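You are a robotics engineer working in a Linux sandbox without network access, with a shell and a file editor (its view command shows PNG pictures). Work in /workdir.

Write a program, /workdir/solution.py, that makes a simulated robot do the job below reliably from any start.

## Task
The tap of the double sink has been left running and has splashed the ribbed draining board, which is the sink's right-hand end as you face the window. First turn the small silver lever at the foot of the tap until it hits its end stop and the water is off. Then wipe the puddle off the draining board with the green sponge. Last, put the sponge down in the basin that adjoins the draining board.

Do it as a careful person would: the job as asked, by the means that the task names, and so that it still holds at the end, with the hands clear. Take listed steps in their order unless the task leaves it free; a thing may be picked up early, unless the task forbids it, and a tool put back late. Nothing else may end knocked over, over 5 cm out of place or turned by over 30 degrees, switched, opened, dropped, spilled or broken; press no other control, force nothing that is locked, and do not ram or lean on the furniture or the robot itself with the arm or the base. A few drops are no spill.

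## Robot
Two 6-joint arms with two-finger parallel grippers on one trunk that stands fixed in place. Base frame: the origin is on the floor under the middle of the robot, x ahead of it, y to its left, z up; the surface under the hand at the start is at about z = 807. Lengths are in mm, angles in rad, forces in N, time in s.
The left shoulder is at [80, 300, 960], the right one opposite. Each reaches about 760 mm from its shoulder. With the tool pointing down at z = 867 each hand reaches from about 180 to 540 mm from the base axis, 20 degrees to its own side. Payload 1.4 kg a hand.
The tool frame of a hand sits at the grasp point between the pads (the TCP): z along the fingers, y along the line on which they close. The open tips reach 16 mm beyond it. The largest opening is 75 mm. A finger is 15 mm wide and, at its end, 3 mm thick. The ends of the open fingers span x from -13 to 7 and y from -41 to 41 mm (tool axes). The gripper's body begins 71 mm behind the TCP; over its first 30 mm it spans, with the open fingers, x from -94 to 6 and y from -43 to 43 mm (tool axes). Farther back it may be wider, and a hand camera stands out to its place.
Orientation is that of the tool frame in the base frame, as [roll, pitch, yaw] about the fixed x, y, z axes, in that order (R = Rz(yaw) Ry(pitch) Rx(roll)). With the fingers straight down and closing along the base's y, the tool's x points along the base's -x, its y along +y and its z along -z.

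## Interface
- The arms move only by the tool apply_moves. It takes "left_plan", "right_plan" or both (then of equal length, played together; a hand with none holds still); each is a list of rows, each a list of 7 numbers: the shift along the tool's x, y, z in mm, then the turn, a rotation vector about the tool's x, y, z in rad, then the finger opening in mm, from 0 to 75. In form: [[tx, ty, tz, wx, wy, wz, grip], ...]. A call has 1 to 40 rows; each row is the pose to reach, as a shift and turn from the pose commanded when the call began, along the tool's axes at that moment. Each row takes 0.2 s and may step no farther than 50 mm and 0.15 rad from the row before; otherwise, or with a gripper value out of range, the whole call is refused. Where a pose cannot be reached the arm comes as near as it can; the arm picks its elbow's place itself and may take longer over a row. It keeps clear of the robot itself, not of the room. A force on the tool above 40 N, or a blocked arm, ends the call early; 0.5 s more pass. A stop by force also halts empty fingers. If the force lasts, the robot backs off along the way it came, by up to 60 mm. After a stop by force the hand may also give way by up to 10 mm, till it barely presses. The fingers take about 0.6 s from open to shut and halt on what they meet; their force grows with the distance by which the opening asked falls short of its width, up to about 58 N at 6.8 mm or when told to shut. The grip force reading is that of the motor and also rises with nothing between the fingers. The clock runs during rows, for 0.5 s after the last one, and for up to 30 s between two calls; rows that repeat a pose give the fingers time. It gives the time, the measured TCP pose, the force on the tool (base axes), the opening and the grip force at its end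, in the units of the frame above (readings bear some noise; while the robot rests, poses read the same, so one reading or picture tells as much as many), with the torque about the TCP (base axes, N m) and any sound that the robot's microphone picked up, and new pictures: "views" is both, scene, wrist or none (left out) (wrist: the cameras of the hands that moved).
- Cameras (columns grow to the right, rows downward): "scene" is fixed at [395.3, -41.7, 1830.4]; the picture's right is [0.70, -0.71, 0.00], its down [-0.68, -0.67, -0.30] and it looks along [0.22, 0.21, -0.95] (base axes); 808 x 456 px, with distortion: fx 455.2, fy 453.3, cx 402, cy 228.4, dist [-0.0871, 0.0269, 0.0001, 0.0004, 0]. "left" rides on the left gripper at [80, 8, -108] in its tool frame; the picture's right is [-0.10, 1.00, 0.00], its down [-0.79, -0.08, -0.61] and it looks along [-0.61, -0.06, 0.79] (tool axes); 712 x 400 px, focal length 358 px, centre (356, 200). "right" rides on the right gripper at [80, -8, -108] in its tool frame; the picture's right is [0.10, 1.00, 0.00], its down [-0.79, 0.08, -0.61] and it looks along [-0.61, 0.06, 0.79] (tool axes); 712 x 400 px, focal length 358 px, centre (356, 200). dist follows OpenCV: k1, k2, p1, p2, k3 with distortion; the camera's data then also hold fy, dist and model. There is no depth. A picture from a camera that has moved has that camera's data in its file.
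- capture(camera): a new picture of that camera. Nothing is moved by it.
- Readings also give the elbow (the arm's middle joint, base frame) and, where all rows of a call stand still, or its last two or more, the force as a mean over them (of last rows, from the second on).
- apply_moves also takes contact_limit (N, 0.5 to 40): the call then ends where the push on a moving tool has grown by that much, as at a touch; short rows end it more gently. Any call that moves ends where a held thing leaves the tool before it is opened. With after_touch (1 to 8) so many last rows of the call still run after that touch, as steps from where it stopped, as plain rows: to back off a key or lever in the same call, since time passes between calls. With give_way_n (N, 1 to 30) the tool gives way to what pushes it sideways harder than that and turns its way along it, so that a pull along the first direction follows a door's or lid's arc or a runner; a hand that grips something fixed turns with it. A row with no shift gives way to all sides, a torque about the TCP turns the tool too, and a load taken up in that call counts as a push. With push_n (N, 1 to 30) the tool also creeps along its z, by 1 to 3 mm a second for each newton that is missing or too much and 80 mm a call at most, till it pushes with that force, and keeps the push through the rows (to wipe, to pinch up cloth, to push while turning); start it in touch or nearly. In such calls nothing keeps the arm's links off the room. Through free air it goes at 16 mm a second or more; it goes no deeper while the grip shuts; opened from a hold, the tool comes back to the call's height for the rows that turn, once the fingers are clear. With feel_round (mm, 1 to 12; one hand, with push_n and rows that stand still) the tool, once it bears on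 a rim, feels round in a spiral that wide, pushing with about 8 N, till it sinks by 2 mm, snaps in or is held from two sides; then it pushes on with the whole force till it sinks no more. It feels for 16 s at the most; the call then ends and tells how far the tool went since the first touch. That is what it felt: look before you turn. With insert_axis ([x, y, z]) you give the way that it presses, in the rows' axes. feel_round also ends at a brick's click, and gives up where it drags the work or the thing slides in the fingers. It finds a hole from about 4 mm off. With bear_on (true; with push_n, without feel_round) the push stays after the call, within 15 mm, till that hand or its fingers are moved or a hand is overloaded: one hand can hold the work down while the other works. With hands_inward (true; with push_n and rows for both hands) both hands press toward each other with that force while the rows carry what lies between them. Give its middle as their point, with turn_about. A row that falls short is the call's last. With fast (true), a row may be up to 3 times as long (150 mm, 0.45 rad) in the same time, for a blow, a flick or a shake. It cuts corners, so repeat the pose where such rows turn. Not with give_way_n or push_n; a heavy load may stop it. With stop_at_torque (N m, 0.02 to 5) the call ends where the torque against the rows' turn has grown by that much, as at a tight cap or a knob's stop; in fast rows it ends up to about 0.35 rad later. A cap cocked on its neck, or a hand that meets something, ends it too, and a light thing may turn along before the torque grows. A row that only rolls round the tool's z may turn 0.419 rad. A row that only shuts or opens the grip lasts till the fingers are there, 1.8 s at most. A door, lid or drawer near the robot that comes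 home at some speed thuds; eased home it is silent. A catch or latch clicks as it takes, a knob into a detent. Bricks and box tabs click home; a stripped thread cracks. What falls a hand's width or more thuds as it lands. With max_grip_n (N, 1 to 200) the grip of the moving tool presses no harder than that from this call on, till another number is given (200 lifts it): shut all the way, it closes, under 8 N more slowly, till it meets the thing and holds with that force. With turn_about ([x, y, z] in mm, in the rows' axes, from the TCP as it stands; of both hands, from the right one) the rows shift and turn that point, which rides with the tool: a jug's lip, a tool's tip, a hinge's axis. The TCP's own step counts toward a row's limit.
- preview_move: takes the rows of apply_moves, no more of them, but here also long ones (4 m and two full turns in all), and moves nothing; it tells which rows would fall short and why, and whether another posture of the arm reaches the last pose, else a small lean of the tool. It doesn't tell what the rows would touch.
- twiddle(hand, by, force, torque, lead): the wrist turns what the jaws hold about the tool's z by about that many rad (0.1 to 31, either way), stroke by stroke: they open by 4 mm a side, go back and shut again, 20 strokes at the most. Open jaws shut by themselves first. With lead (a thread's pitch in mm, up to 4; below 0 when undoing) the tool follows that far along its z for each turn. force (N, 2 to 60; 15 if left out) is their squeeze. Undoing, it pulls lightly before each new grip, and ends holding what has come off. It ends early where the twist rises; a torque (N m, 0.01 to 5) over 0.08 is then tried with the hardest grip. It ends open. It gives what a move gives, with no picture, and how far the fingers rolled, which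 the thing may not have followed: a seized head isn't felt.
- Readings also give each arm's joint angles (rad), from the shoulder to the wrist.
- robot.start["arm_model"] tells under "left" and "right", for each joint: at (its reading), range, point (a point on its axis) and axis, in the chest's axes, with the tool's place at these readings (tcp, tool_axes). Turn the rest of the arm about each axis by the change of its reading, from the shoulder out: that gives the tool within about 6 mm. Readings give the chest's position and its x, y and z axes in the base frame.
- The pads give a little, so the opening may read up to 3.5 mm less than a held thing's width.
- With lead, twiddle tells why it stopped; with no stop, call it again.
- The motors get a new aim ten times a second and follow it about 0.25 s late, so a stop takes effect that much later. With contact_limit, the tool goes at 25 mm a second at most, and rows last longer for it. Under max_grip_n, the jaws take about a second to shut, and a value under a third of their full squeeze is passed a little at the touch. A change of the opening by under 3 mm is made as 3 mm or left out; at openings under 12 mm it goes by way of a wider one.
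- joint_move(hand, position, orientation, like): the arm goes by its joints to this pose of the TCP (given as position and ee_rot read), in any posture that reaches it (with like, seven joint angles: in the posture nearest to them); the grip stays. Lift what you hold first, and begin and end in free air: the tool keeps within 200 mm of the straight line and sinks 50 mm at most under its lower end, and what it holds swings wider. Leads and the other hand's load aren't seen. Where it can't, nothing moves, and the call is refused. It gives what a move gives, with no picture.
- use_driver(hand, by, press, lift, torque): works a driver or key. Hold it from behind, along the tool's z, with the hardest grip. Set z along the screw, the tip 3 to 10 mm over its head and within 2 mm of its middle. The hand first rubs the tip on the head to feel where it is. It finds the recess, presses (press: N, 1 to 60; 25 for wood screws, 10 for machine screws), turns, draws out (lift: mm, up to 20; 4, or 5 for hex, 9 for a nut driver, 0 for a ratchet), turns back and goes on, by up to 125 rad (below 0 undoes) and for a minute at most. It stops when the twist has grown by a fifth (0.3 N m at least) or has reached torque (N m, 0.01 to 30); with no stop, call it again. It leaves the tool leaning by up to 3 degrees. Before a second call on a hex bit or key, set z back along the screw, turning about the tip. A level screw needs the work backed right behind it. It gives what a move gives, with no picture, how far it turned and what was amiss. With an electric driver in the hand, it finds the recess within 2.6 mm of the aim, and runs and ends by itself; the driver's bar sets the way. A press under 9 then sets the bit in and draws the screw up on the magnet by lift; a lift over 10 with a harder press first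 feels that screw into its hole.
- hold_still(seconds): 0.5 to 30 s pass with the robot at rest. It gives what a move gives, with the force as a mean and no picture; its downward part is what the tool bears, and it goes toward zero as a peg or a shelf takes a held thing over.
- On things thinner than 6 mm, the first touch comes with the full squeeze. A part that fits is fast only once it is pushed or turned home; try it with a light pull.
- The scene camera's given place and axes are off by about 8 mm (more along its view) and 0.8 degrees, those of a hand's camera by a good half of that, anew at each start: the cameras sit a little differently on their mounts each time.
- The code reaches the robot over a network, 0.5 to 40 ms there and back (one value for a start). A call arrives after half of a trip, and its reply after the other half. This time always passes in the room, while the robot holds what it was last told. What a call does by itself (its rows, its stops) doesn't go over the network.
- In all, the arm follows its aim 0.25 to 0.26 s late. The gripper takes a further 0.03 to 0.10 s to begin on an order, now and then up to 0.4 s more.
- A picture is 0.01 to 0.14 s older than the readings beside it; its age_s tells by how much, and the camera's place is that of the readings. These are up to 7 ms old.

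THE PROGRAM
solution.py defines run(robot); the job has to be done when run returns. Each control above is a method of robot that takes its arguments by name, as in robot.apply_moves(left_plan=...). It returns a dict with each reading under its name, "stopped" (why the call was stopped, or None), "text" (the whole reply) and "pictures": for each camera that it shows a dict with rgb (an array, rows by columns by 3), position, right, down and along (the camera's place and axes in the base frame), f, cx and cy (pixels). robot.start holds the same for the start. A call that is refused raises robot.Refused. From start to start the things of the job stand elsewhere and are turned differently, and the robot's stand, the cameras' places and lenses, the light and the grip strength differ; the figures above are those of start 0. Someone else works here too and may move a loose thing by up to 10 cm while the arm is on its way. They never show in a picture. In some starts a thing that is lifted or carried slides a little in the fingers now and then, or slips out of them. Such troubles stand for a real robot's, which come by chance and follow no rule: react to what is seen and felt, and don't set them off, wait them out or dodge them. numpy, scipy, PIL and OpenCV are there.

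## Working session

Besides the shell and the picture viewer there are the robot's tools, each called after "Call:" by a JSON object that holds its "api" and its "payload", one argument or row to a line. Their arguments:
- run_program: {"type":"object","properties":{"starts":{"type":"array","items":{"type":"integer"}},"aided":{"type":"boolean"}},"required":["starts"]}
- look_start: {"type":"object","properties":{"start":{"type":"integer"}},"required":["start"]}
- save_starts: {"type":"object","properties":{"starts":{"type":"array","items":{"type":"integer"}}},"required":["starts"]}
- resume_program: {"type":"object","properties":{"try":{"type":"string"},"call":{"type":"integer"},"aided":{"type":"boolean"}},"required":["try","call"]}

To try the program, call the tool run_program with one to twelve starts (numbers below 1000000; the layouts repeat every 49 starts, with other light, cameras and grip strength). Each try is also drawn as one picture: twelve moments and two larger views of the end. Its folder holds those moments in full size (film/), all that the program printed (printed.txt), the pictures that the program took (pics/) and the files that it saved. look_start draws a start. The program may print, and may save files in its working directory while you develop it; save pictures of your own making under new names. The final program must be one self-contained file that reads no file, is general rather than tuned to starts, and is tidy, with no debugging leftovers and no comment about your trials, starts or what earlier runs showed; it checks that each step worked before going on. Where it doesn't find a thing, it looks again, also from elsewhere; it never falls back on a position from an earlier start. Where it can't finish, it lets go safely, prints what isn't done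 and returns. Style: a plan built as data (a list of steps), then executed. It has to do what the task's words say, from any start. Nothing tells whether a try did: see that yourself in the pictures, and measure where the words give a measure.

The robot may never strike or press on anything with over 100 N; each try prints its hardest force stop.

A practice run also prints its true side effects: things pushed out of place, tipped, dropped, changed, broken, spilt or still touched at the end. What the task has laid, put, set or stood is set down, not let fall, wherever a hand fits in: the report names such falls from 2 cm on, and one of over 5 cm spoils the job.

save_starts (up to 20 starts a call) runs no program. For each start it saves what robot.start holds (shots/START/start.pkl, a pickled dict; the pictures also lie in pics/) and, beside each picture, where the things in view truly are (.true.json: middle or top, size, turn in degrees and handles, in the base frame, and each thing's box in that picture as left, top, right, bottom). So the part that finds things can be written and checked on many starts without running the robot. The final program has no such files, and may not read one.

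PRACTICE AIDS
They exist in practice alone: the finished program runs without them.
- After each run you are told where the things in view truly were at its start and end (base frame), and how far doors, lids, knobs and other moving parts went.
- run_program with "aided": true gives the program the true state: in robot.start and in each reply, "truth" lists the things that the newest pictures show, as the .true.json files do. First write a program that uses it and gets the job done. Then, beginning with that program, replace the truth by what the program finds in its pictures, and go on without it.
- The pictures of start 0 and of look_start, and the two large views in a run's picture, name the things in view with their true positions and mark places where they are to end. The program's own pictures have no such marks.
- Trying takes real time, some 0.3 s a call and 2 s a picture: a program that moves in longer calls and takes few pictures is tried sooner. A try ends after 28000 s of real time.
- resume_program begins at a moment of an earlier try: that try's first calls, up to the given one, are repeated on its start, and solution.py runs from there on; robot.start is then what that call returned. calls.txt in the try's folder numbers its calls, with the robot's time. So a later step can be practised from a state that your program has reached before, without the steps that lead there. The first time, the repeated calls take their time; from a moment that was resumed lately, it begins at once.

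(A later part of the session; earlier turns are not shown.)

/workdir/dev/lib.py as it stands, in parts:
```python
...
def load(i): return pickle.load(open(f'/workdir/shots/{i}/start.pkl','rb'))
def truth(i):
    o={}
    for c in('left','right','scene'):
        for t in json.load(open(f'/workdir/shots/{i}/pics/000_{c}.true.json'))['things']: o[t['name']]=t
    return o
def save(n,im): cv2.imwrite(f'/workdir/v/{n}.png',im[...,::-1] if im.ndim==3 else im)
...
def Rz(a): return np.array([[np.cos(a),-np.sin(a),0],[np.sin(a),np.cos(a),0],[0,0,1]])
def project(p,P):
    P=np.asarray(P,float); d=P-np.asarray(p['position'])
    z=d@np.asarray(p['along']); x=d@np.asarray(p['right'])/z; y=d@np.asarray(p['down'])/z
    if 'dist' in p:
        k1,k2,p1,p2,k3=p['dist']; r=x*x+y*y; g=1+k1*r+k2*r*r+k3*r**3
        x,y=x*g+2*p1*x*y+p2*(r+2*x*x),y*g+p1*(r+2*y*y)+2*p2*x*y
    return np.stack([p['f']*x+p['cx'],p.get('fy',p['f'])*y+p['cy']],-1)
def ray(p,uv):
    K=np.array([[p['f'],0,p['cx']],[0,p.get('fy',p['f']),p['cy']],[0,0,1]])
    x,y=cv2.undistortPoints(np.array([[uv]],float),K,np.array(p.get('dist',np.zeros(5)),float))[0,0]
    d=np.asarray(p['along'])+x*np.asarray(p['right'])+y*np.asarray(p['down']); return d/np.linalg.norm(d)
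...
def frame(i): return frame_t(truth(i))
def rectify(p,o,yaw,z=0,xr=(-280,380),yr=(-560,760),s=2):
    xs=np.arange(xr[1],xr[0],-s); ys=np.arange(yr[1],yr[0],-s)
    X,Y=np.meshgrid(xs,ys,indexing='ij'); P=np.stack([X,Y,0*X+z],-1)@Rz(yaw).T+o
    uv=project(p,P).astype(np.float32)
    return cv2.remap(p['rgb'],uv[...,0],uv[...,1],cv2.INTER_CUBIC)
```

View /workdir/v/a.png

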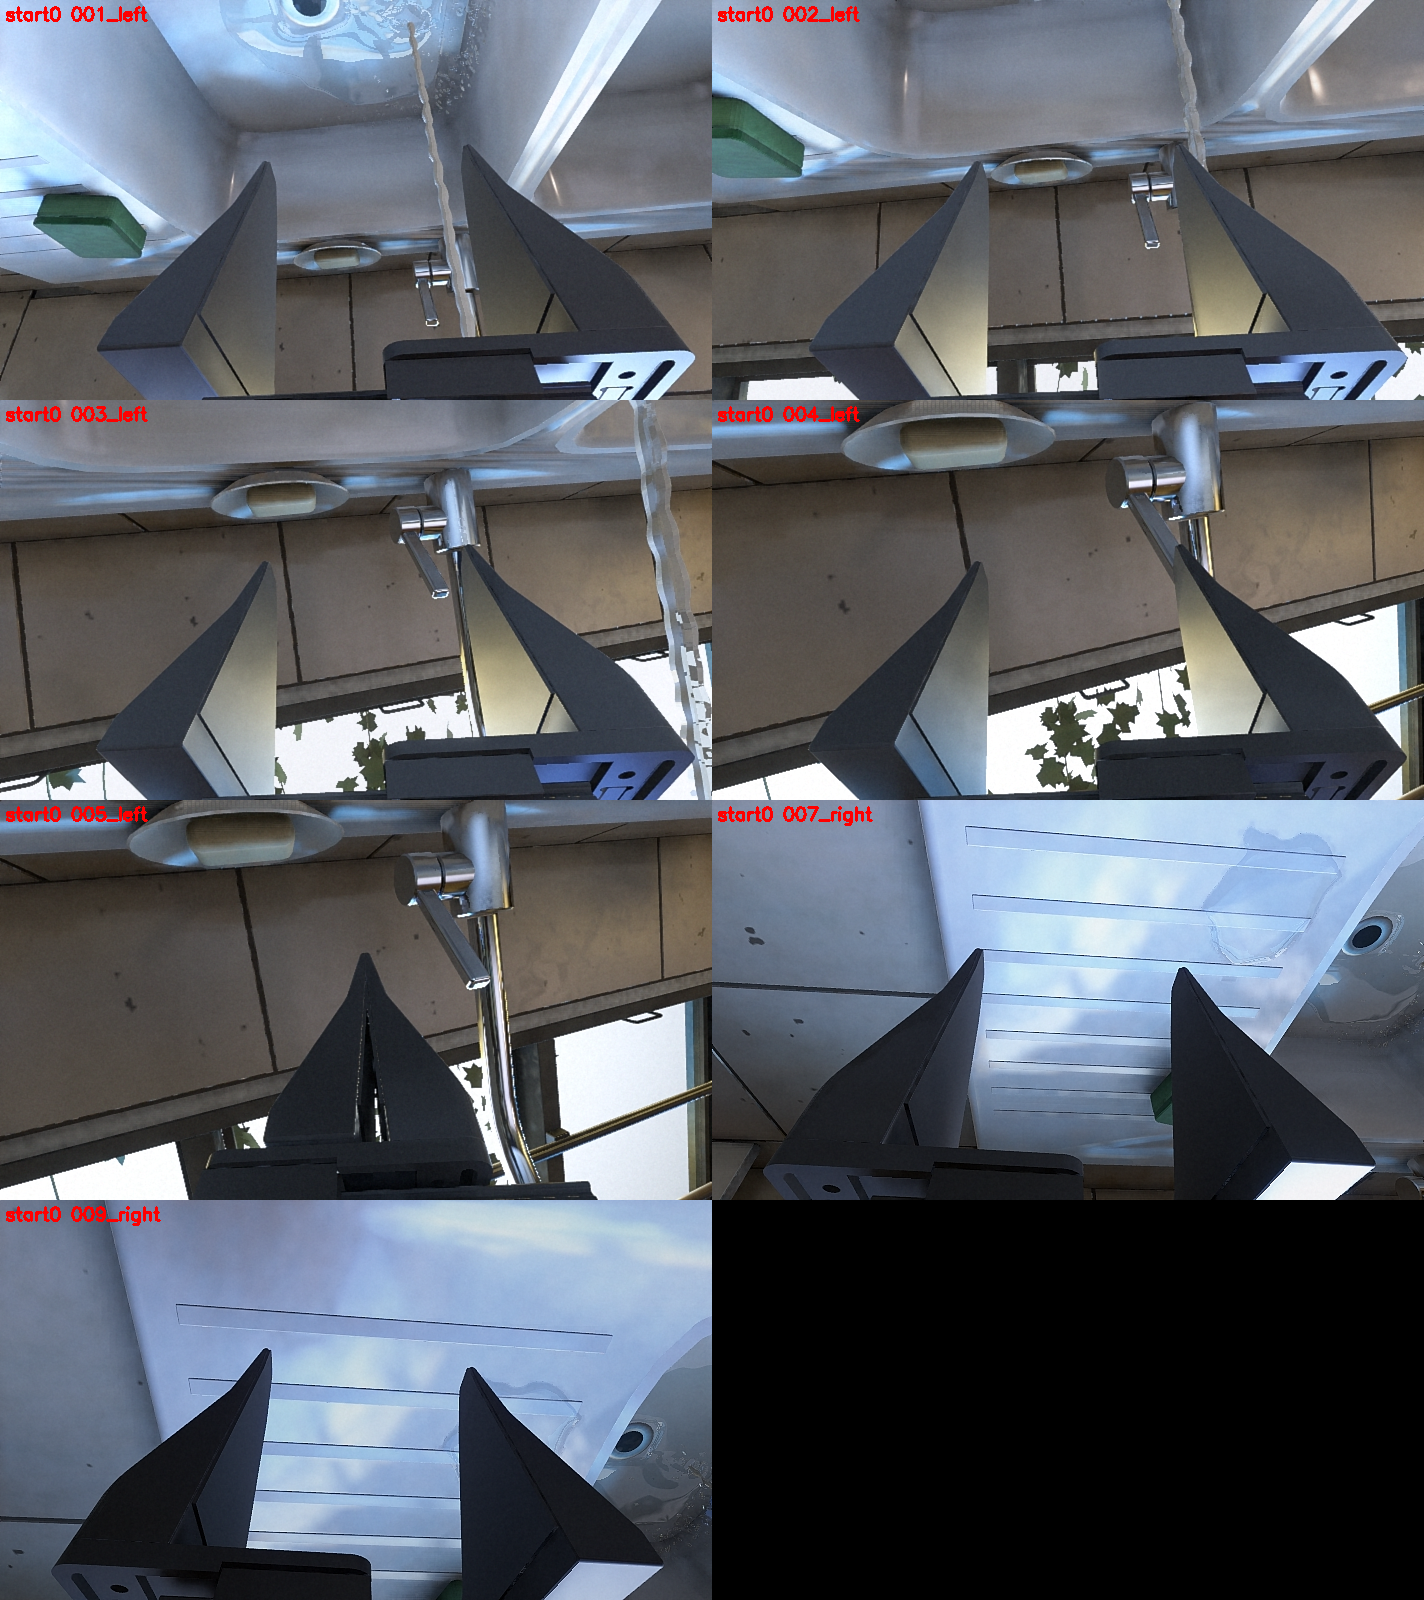

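View /workdir/runs/005_start0/film.png

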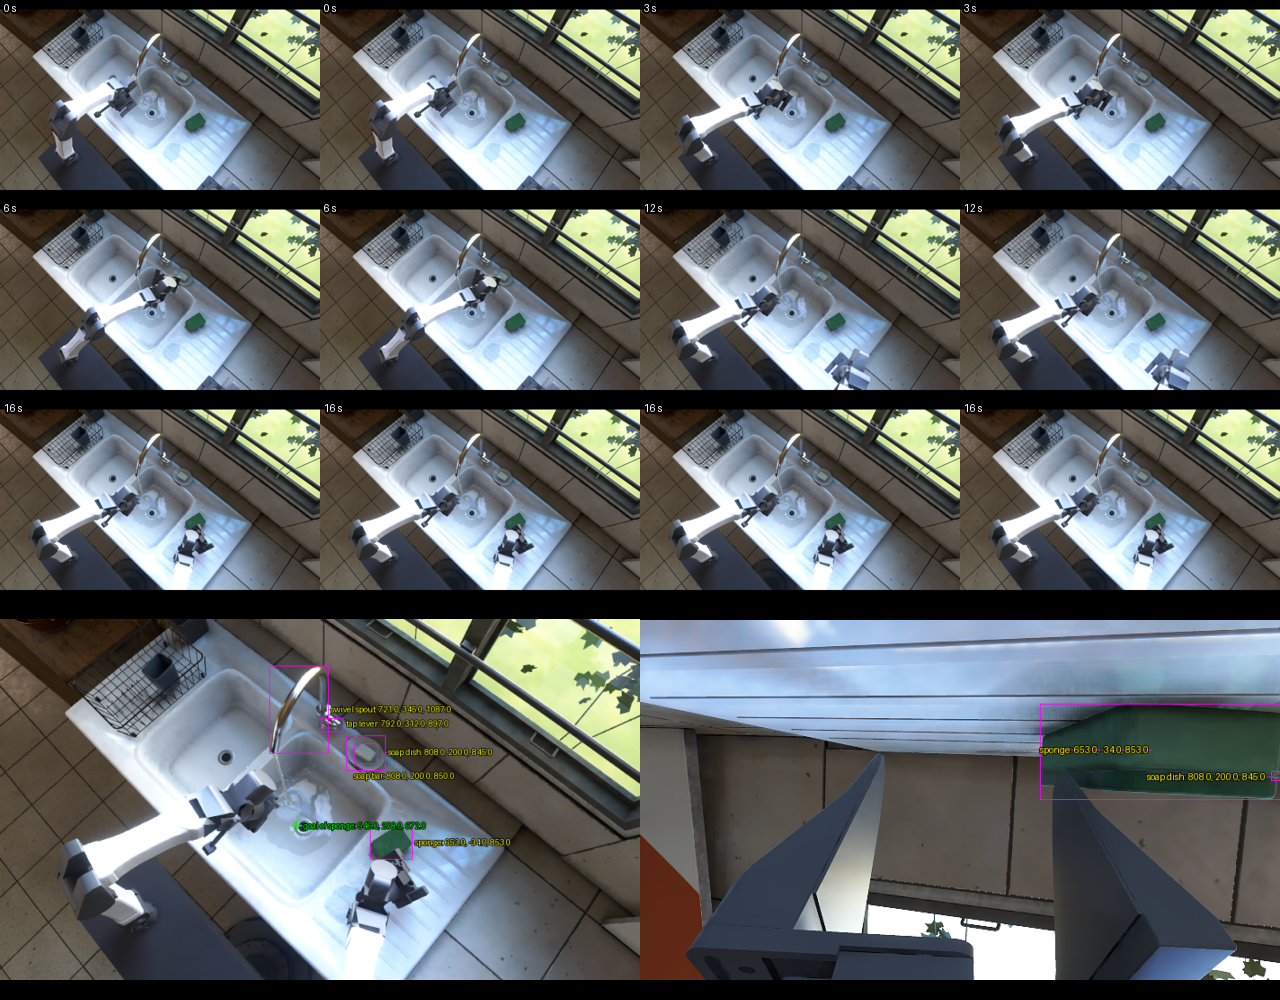

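```bash
cd /workdir/dev; cat >> lib.py <<'E'
import glob
def pic(pat):
    f=sorted(glob.glob('/workdir/runs/'+pat+'.png'))[-1]; return picf(f)
def picf(f):
    p=json.load(open(f[:-4]+'.json')) if glob.glob(f[:-4]+'.json') else json.load(open(f.rsplit('/',1)[0]+'/000_'+f.rsplit('_',1)[1][:-4]+'.json'))
    p={k:(np.array(v) if isinstance(v,list) else v) for k,v in p.items()}
    p['rgb']=cv2.imread(f)[...,::-1].copy(); return p
def zoom(im,x,y,w,h,k):
    z=cv2.resize(im[y:y+h,x:x+w],None,fx=k,fy=k,interpolation=cv2.INTER_CUBIC)
    for a in range(-(-x//20)*20,x+w,20): cv2.line(z,((a-x)*k+k//2,0),((a-x)*k+k//2,8),(255,255,0)); cv2.putText(z,str(a),((a-x)*k-8,20),0,.4,(255,255,0))
    for a in range(-(-y//20)*20,y+h,20): cv2.line(z,(0,(a-y)*k+k//2),(8,(a-y)*k+k//2),(255,255,0)); cv2.putText(z,str(a),(10,(a-y)*k+6),0,.4,(255,255,0))
    return z
E
python3 -c "
from lib import *
o,yaw=frame(0)
out=[]
for n,x,y,w,k in [('005',350,0,200,4),('003',370,50,160,5)]:
    p=pic('005*/pics/'+n+'_left'); out.append(zoom(p['rgb'],x,y,w,w,k))
    print(project(p,np.array([[261.8,98,45],[213.5,95,102.3],[261.7,148,80],[261.7,148,0],[262,-17,16]])@Rz(yaw).T+o))
save('a',np.hstack(out))
for i in range(49):
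    t=truth(i); c=np.array(t['sponge']['centre']); k=np.array(t['sponge']['corners'])[:,:2]; e=[k[1]-k[0],k[2]-k[1]]; e.sort(key=np.linalg.norm); a=np.arctan2(e[1][1],e[1][0])
    s=''
    for y in(300,-300):
        d=c[:2]-[60,y]; s+=' r %d phi %d |'%(np.hypot(*d),(np.degrees(a-np.arctan2(d[1],d[0]))+90)%180-90)
    print(i,s,np.linalg.norm(e,axis=1).round(),end=';\n' if i%2 else ';   ')
"
```

```text
[[413.60871435  35.58572201]
 [452.46211049 117.28541049]
 [473.47456607  84.25361662]
 [472.45863787 -32.05702823]
 [236.19839557 -16.96024888]]
[[407.77778061  91.61483067]
 [430.13711222 144.45817329]
 [456.00885047 125.66245303]
 [451.24778943  45.7807061 ]
 [286.551033    60.93797064]]
0  r 680 phi 15 | r 649 phi -38 | [60. 90.];   1  r 636 phi 16 | r 588 phi -42 | [60. 90.];
2  r 769 phi 14 | r 626 phi -35 | [61. 89.];   3  r 568 phi -29 | r 488 phi 82 | [59. 90.];
4  r 691 phi -77 | r 636 phi 48 | [60. 89.];   5  r 695 phi -19 | r 485 phi -77 | [60. 90.];
6  r 760 phi 85 | r 491 phi 33 | [59. 90.];   7  r 694 phi -82 | r 610 phi 42 | [59. 90.];
8  r 765 phi -39 | r 543 phi 89 | [59. 89.];   9  r 733 phi 13 | r 602 phi -39 | [60. 90.];
10  r 678 phi -85 | r 599 phi 38 | [59. 90.];   11  r 738 phi 86 | r 761 phi 39 | [60. 89.];
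12  r 705 phi 86 | r 645 phi 33 | [60. 89.];   13  r 660 phi -16 | r 518 phi -76 | [60. 90.];
14  r 765 phi -31 | r 576 phi -82 | [60. 90.];   15  r 759 phi 51 | r 597 phi 0 | [60. 90.];
16  r 654 phi -36 | r 578 phi 85 | [60. 89.];   17  r 751 phi -1 | r 658 phi -51 | [60. 90.];
18  r 797 phi -12 | r 664 phi -60 | [60. 90.];   19  r 739 phi -76 | r 682 phi 53 | [59. 90.];
20  r 633 phi -13 | r 597 phi -71 | [60. 90.];   21  r 727 phi 11 | r 699 phi -38 | [60. 90.];
22  r 705 phi 38 | r 660 phi -13 | [60. 90.];   23  r 731 phi -62 | r 600 phi 65 | [60. 89.];
24  r 739 phi -29 | r 575 phi -81 | [60. 90.];   25  r 791 phi -62 | r 529 phi 68 | [60. 90.];
26  r 779 phi -18 | r 726 phi -65 | [59. 89.];   27  r 794 phi 20 | r 619 phi -27 | [60. 89.];
28  r 621 phi 31 | r 450 phi -34 | [60. 90.];   29  r 761 phi 77 | r 529 phi 26 | [60. 89.];
30  r 814 phi -5 | r 648 phi -52 | [59. 90.];   31  r 699 phi -16 | r 600 phi -70 | [61. 90.];
32  r 756 phi 13 | r 525 phi -38 | [60. 89.];   33  r 792 phi 2 | r 577 phi -46 | [60. 90.];
34  r 778 phi -66 | r 713 phi 66 | [59. 90.];   35  r 667 phi 65 | r 514 phi 6 | [60. 90.];
36  r 697 phi 33 | r 478 phi -24 | [60. 90.];   37  r 784 phi 89 | r 668 phi 41 | [60. 90.];
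38  r 646 phi 31 | r 462 phi -31 | [59. 89.];   39  r 625 phi 24 | r 432 phi -41 | [59. 90.];
40  r 744 phi -11 | r 611 phi -63 | [60. 89.];   41  r 755 phi -25 | r 593 phi -76 | [60. 89.];
42  r 763 phi -68 | r 597 phi 60 | [60. 89.];   43  r 711 phi 20 | r 533 phi -34 | [60. 90.];
44  r 686 phi 0 | r 815 phi -46 | [59. 90.];   45  r 679 phi 49 | r 622 phi -4 | [60. 89.];
46  r 733 phi -41 | r 505 phi 84 | [60. 90.];   47  r 690 phi -32 | r 510 phi -89 | [60. 89.];
48  r 778 phi -45 | r 582 phi 84 | [60. 89.];   
```

View /workdir/v/a.png

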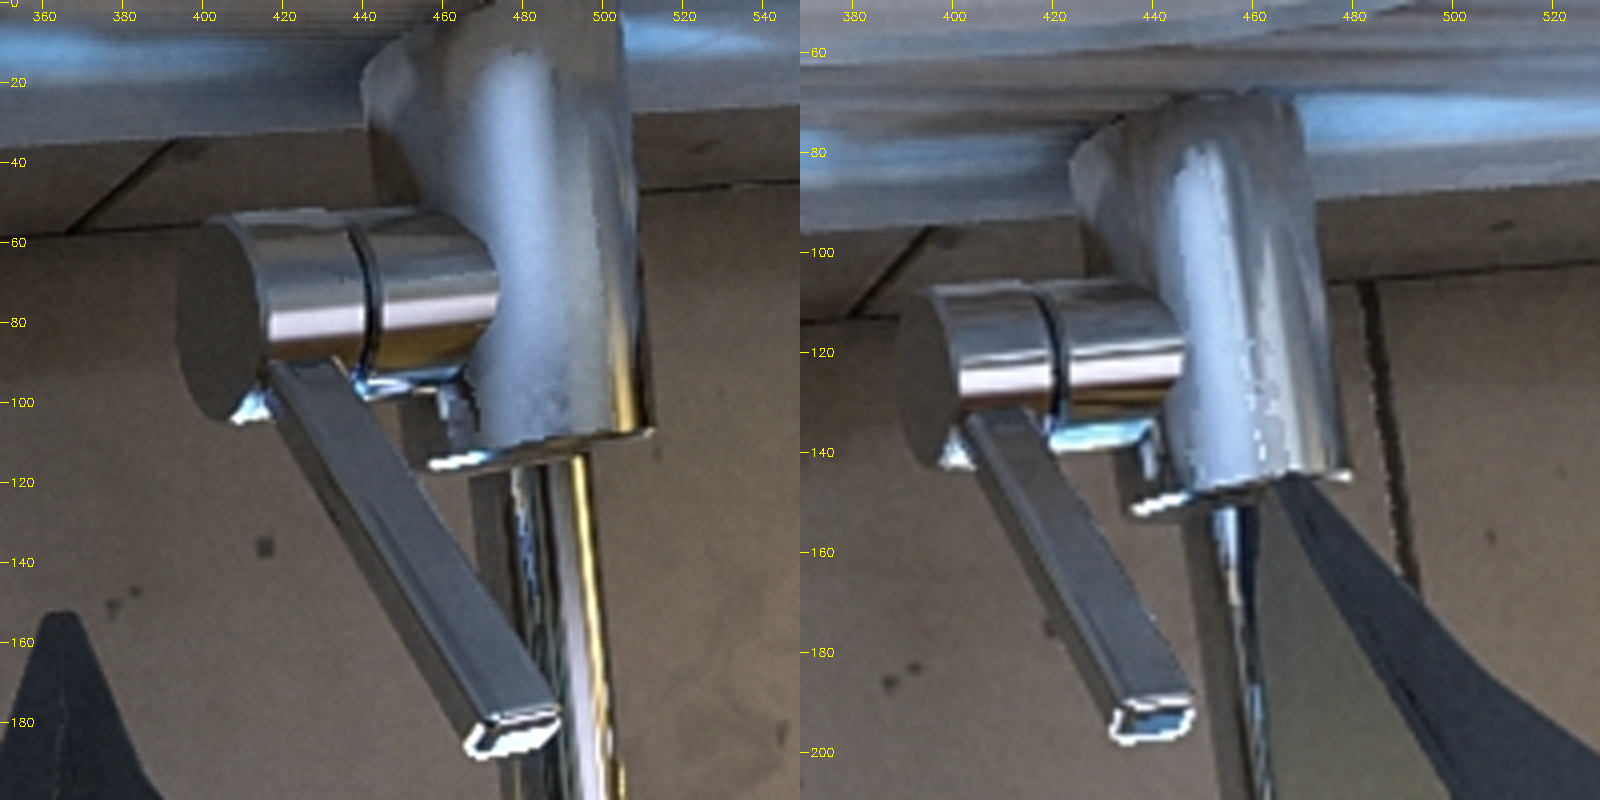

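```bash
cd /workdir/dev; cat > reg.py <<'E'
from lib import *
def feat(im):
    g=cv2.GaussianBlur(np.log(im.astype(np.float32).mean(2)+20),(0,0),1.2)
    m=np.hypot(cv2.Sobel(g,5,1,0),cv2.Sobel(g,5,0,1))/8; m=m/(m+.02)
    return m
xr=(-320,360);yr=(-540,900)
ids=[i for i in range(60) if i not in(3,7,11,44,47,21)]
R=[rectify(load(i)['pictures']['scene'],*frame(i),xr=xr,yr=yr,s=2) for i in ids]
V=[cv2.erode((r.sum(2)>0).astype(np.uint8),np.ones((9,9))) for r in R]
F=[feat(r)*v for r,v in zip(R,V)]
W=[np.eye(2,3,dtype=np.float32) for r in R]; h,w=F[0].shape
wp=lambda a,M:cv2.warpAffine(a,M,(w,h),flags=cv2.WARP_INVERSE_MAP|cv2.INTER_LINEAR)
for s in(6,4,2.5,1.5,1,1):
    ref=sum(wp(f,M) for f,M in zip(F,W))/(sum(wp(v.astype(np.float32),M) for v,M in zip(V,W))+1e-3)
    for k in range(len(R)):
        try:_,W[k]=cv2.findTransformECC(cv2.GaussianBlur(ref,(0,0),s),cv2.GaussianBlur(F[k],(0,0),s),W[k],cv2.MOTION_EUCLIDEAN if s>3 else cv2.MOTION_AFFINE,(3,30,1e-4),V[k],1)
        except cv2.error: print('f',k)
    m=np.linalg.inv(np.vstack([np.mean(W,0),[0,0,1]])); W=[(M@m).astype(np.float32) for M in W]
A=np.array([np.where(wp(v,M)[...,None]>0,wp(r,M),np.nan) for r,v,M in zip(R,V,W)],np.float32)
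med=np.nan_to_num(np.nanmedian(A,0)).astype(np.uint8)
out=[]
for im in(med,np.dstack([np.clip(ref*450,0,255).astype(np.uint8)]*3)):
    im=cv2.resize(im,None,fx=2,fy=2,interpolation=cv2.INTER_CUBIC)
    for y in range(-500,900,100): cv2.line(im,(900-y,0),(900-y,12),(255,255,0)); cv2.putText(im,str(y),(900-y-10,25),0,.4,(255,255,0))
    for x in range(-300,360,50): cv2.line(im,(1428,360-x),(1440,360-x),(255,0,0)); cv2.putText(im,str(x),(1395,364-x),0,.4,(255,0,0))
    out.append(im)
save('a',np.vstack(out))
E
python3 reg.py; python3 -c "
from lib import *
save('b',np.vstack([cv2.resize(np.hstack([load(i)['pictures'][c]['rgb'] for i in ii]),None,fx=.6,fy=.6,interpolation=3) for c in('left','right') for ii in((1,3,6,11),(14,44,47,52))]))"
```

```text
(no output)
```

View /workdir/v/a.png

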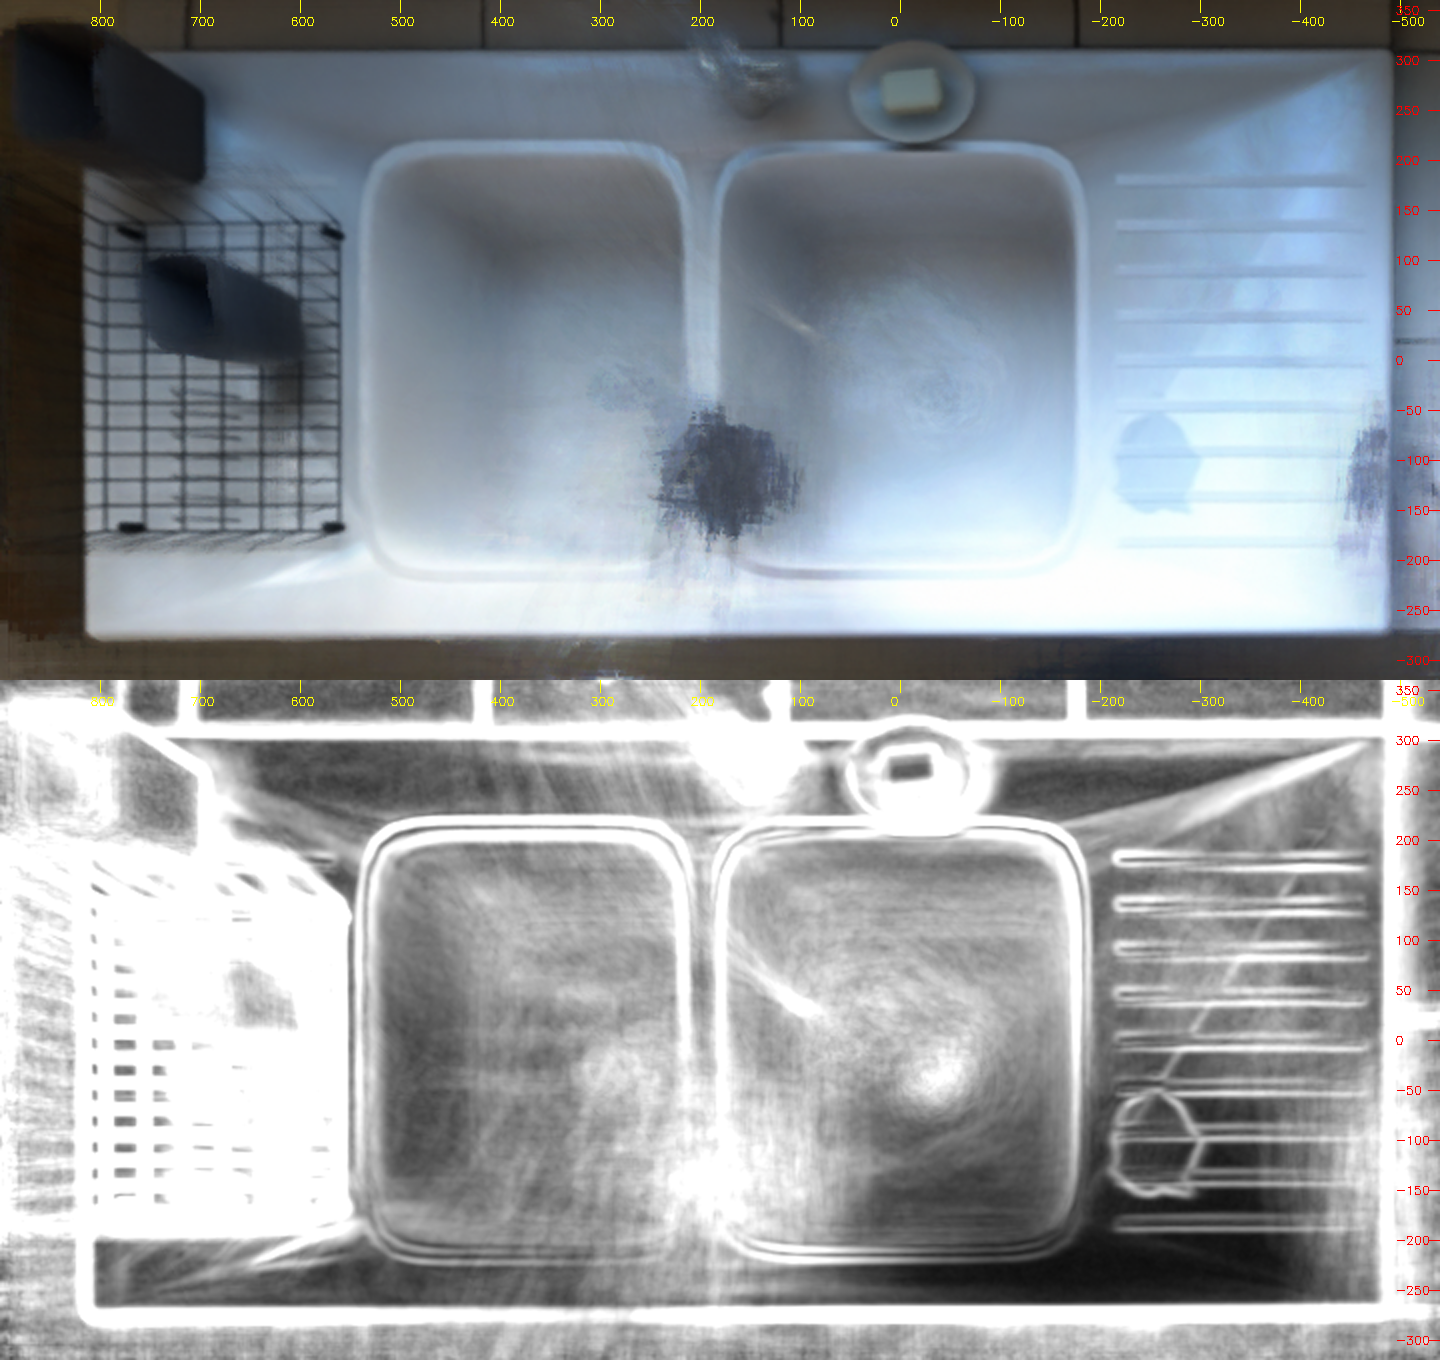

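View /workdir/v/b.png

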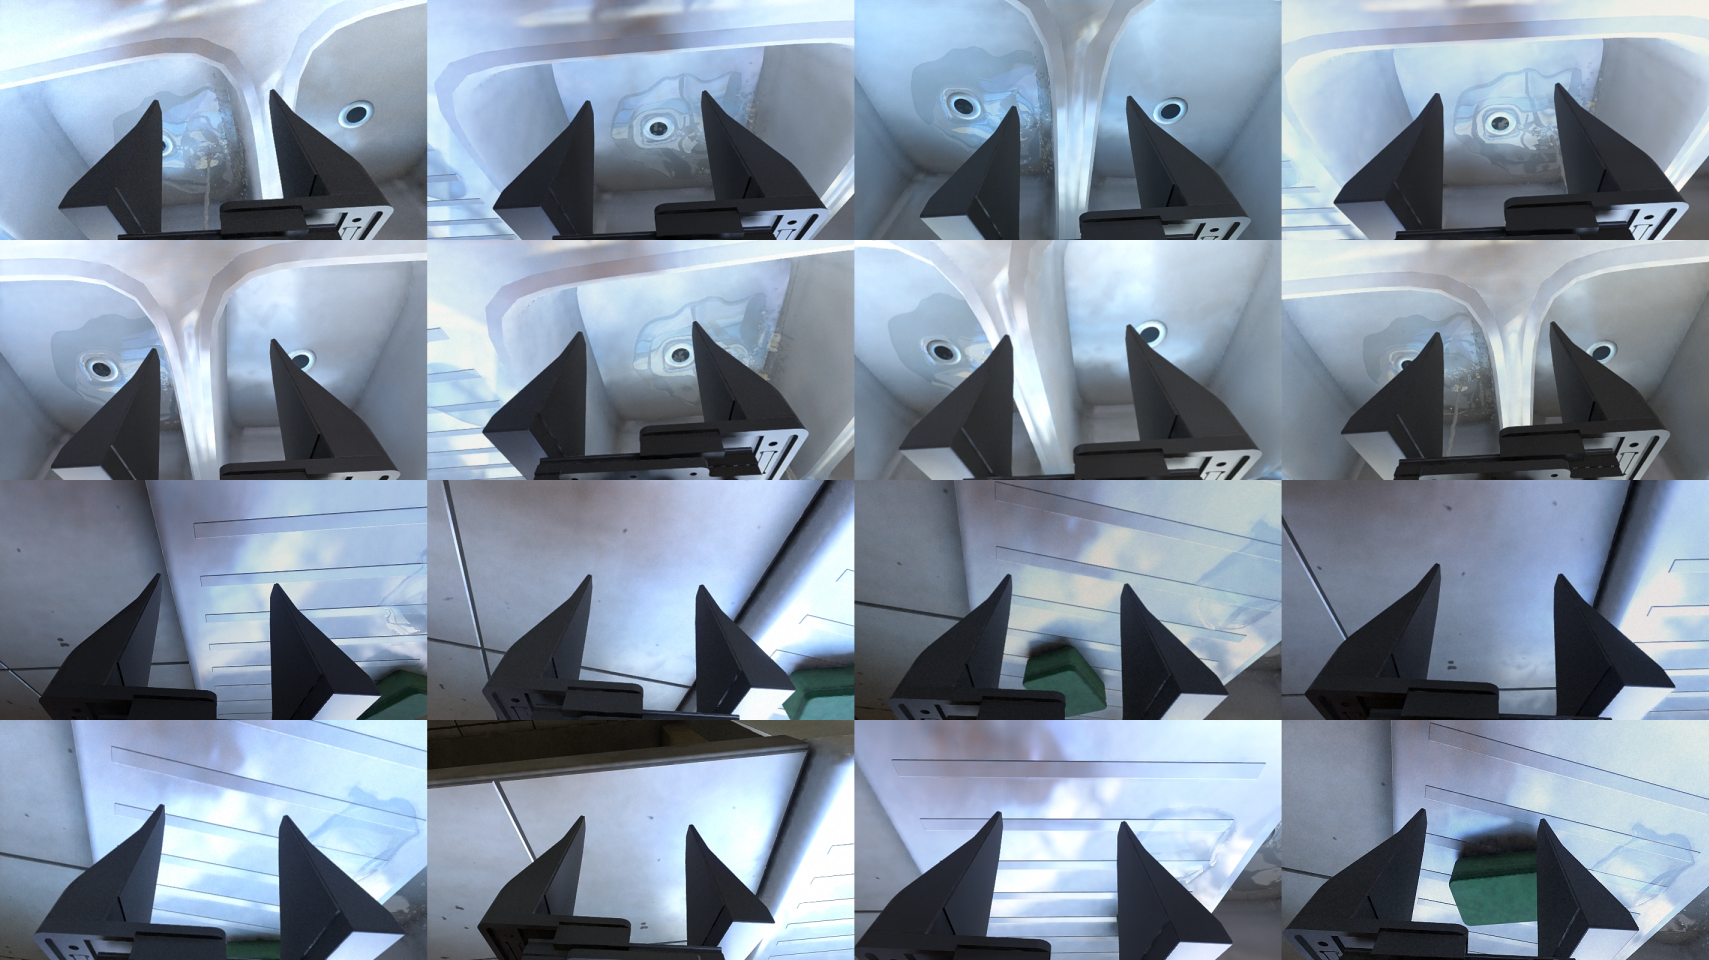

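```bash
cd /workdir/dev; cat > fing.py <<'E'
from lib import *
from scipy.spatial.transform import Rotation as Rot
np.set_printoptions(precision=2,suppress=True)
out=[]
for c in('left','right'):
    T=[];I=[]
    for i in range(60):
        d=load(i); p=d['pictures'][c]; g=cv2.GaussianBlur(p['rgb'].mean(2),(0,0),.7)
        m=cv2.morphologyEx((g<85).astype(np.uint8),cv2.MORPH_OPEN,np.ones((3,3))); n,l=cv2.connectedComponents(m); t=[]
        for x0,x1,seed in((220,320,(290,220)),(420,520,(290,515))):
            ys,xs=np.nonzero((l==l[seed])[:,x0:x1]); k=ys<=ys.min()+1; t+= [xs[k].mean()+x0,ys.min()-.5]
        if min(t[1],t[3])>115 and abs(abs(t[1]-t[3])-17)<7 and 170<t[2]-t[0]<220: T.append(t);I.append(p['rgb'])
    T=np.array(T); print(c,len(T),T.mean(0),T.std(0),(T[:,2]-T[:,0]).std())
    R=Rot.from_euler('xyz',d[c+'_ee_rot']).as_matrix(); cam={k:R.T@p[k] for k in('right','down','along')}; cam.update(position=R.T@(p['position']-d[c+'_position']),f=p['f'],cx=356,cy=200); print(cam)
    A=np.median([cv2.warpAffine(im,cv2.estimateAffinePartial2D(t.reshape(2,2),T.mean(0).reshape(2,2))[0],(712,400)) for t,im in zip(T,I)],0).astype(np.uint8)
    for uv in T.mean(0).reshape(2,2):
        r=ray(cam,uv); print('tip at z16',cam['position']+r*(16-cam['position'][2])/r[2])
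    A=(255*(A/255)**.55).astype(np.uint8)
    def plane(P):
        uv=project(cam,P).astype(np.float32); return cv2.remap(A,uv[...,0],uv[...,1],cv2.INTER_CUBIC)
    Z,Y=np.meshgrid(np.arange(25,-75,-.2),np.arange(-70,70,.2),indexing='ij'); a=plane(np.stack([0*Y+6.5,Y,Z],-1))
    Z,X=np.meshgrid(np.arange(25,-75,-.2),np.arange(-70,20,.2),indexing='ij'); b=[plane(np.stack([X,0*X+s*37.5,Z],-1)) for s in(-1,1)]
    im=np.hstack([a,*b]); im[25::50,::4]=(255,0,0); im[::4,::50]=(255,0,0); out.append(im)
save('a',np.vstack(out))
E
python3 fing.py
```

```text
left 60 [259.09 167.22 453.94 150.57] [7.54 8.17 7.55 8.58] 6.833657187361697
{'right': array([-0.1,  1. , -0. ]), 'down': array([-0.79, -0.08, -0.61]), 'along': array([-0.61, -0.06,  0.79]), 'position': array([  79.67,    6.77, -108.06]), 'f': 358.5, 'cx': 356, 'cy': 200}
tip at z16 [  4.94 -40.11  16.  ]
tip at z16 [ 5.05 38.55 16.  ]
right 31 [253.97 150.15 452.47 167.56] [9.07 6.1  9.81 5.53] 7.940848563982638
{'right': array([ 0.1,  1. , -0. ]), 'down': array([-0.79,  0.08, -0.61]), 'along': array([-0.61,  0.06,  0.79]), 'position': array([  79.28,   -7.94, -109.12]), 'f': 358.5, 'cx': 356, 'cy': 200}
tip at z16 [  4.19 -41.07  16.  ]
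tip at z16 [ 3.96 39.72 16.  ]
```

View /workdir/v/a.png

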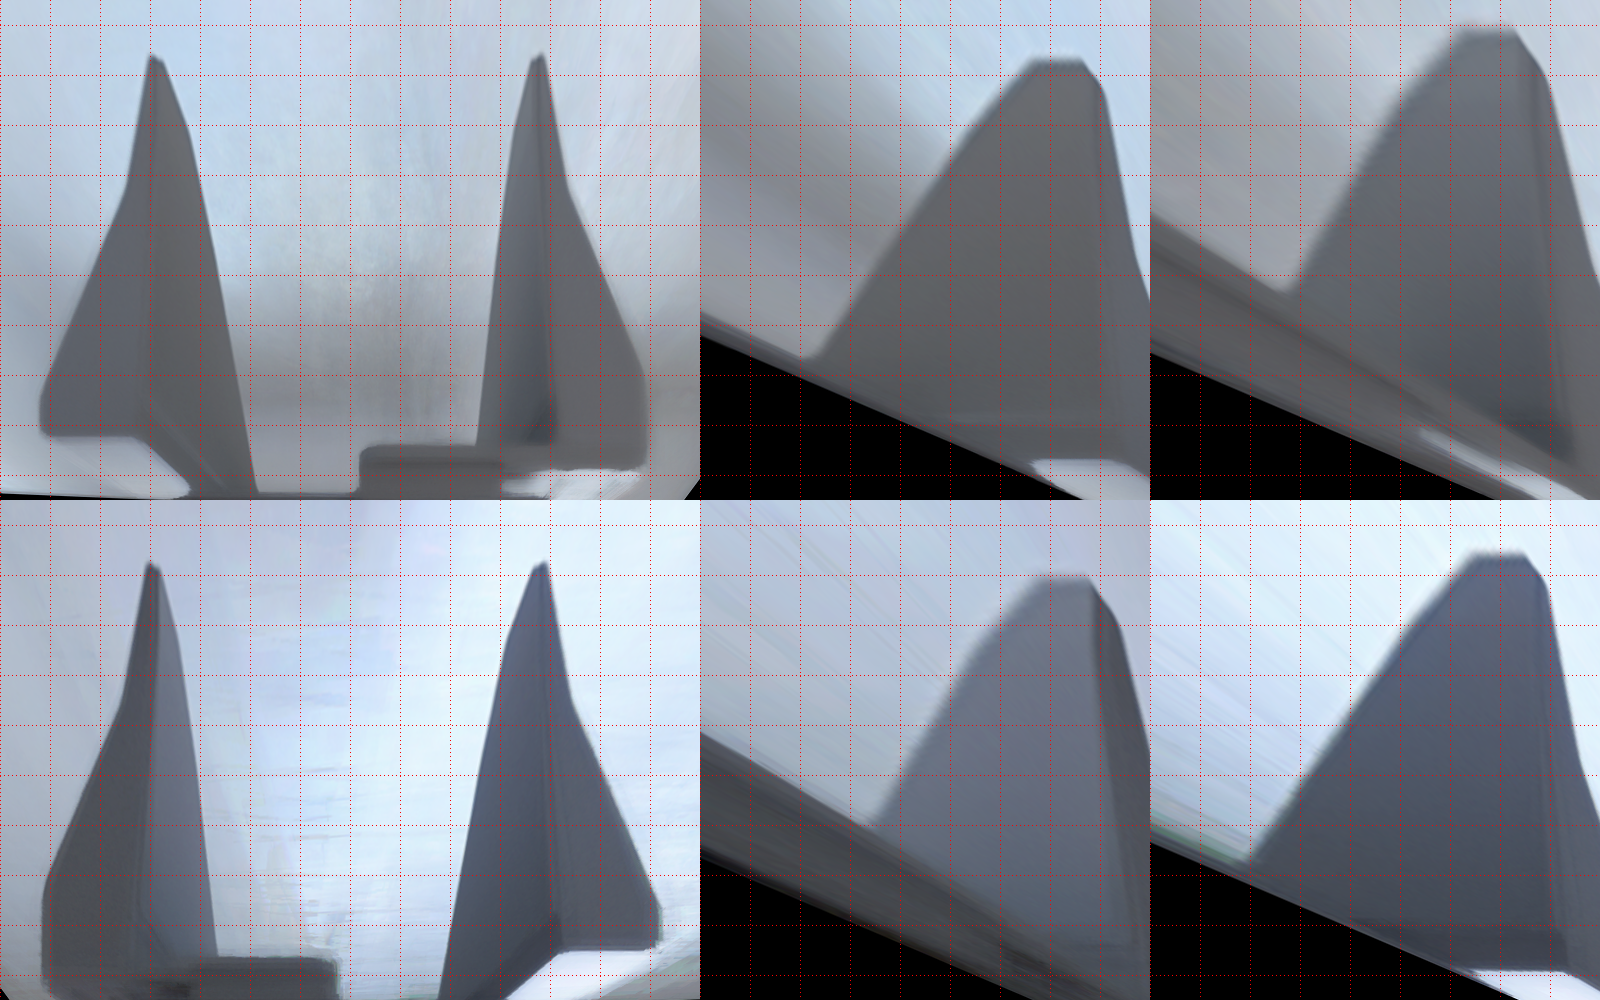

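```bash
cd /workdir/dev; python3 - <<'E'
from lib import *
from scipy.spatial.transform import Rotation as Rot
np.set_printoptions(precision=3,suppress=True)
for c in('left','right'):
    A=[]
    for i in range(60):
        d=load(i); p=d['pictures'][c];R=Rot.from_euler('xyz',d[c+'_ee_rot']).as_matrix()
        A.append([*R.T@(p['position']-d[c+'_position']),*R.T@p['right'],*R.T@p['along'],p['f'],p['cx'],*d[c+'_position'],*p['rgb'].shape[:2]])
    print(np.mean(A,0),'\n',np.std(A,0))
E
sed -i "s/; print(cam)/; cam['position']=np.array([80,8 if c=='left' else -8,-108.])/" fing.py; python3 fing.py
```

```text
[  79.498    6.946 -108.236   -0.098    0.995    0.      -0.609   -0.06
    0.791  358.5    356.     391.057  300.292  885.493  400.     712.   ] 
 [ 0.285  0.198  0.263  0.001  0.     0.001  0.001  0.001  0.001  0.
  0.    23.028  1.831  1.324  0.     0.   ]
[  79.463   -8.072 -108.969    0.097    0.995    0.      -0.609    0.06
    0.791  358.5    356.     397.052 -300.713  884.248  400.     712.   ] 
 [0.365 0.175 0.462 0.001 0.    0.001 0.001 0.001 0.001 0.    0.    1.296
 1.975 0.323 0.    0.   ]
left 60 [259.09 167.22 453.94 150.57] [7.54 8.17 7.55 8.58] 6.833657187361697
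tip at z16 [  5.3  -38.86  16.  ]
tip at z16 [ 5.42 39.77 16.  ]
right 31 [253.97 150.15 452.47 167.56] [9.07 6.1  9.81 5.53] 7.940848563982638
tip at z16 [  5.58 -40.83  16.  ]
tip at z16 [ 5.36 39.23 16.  ]
```

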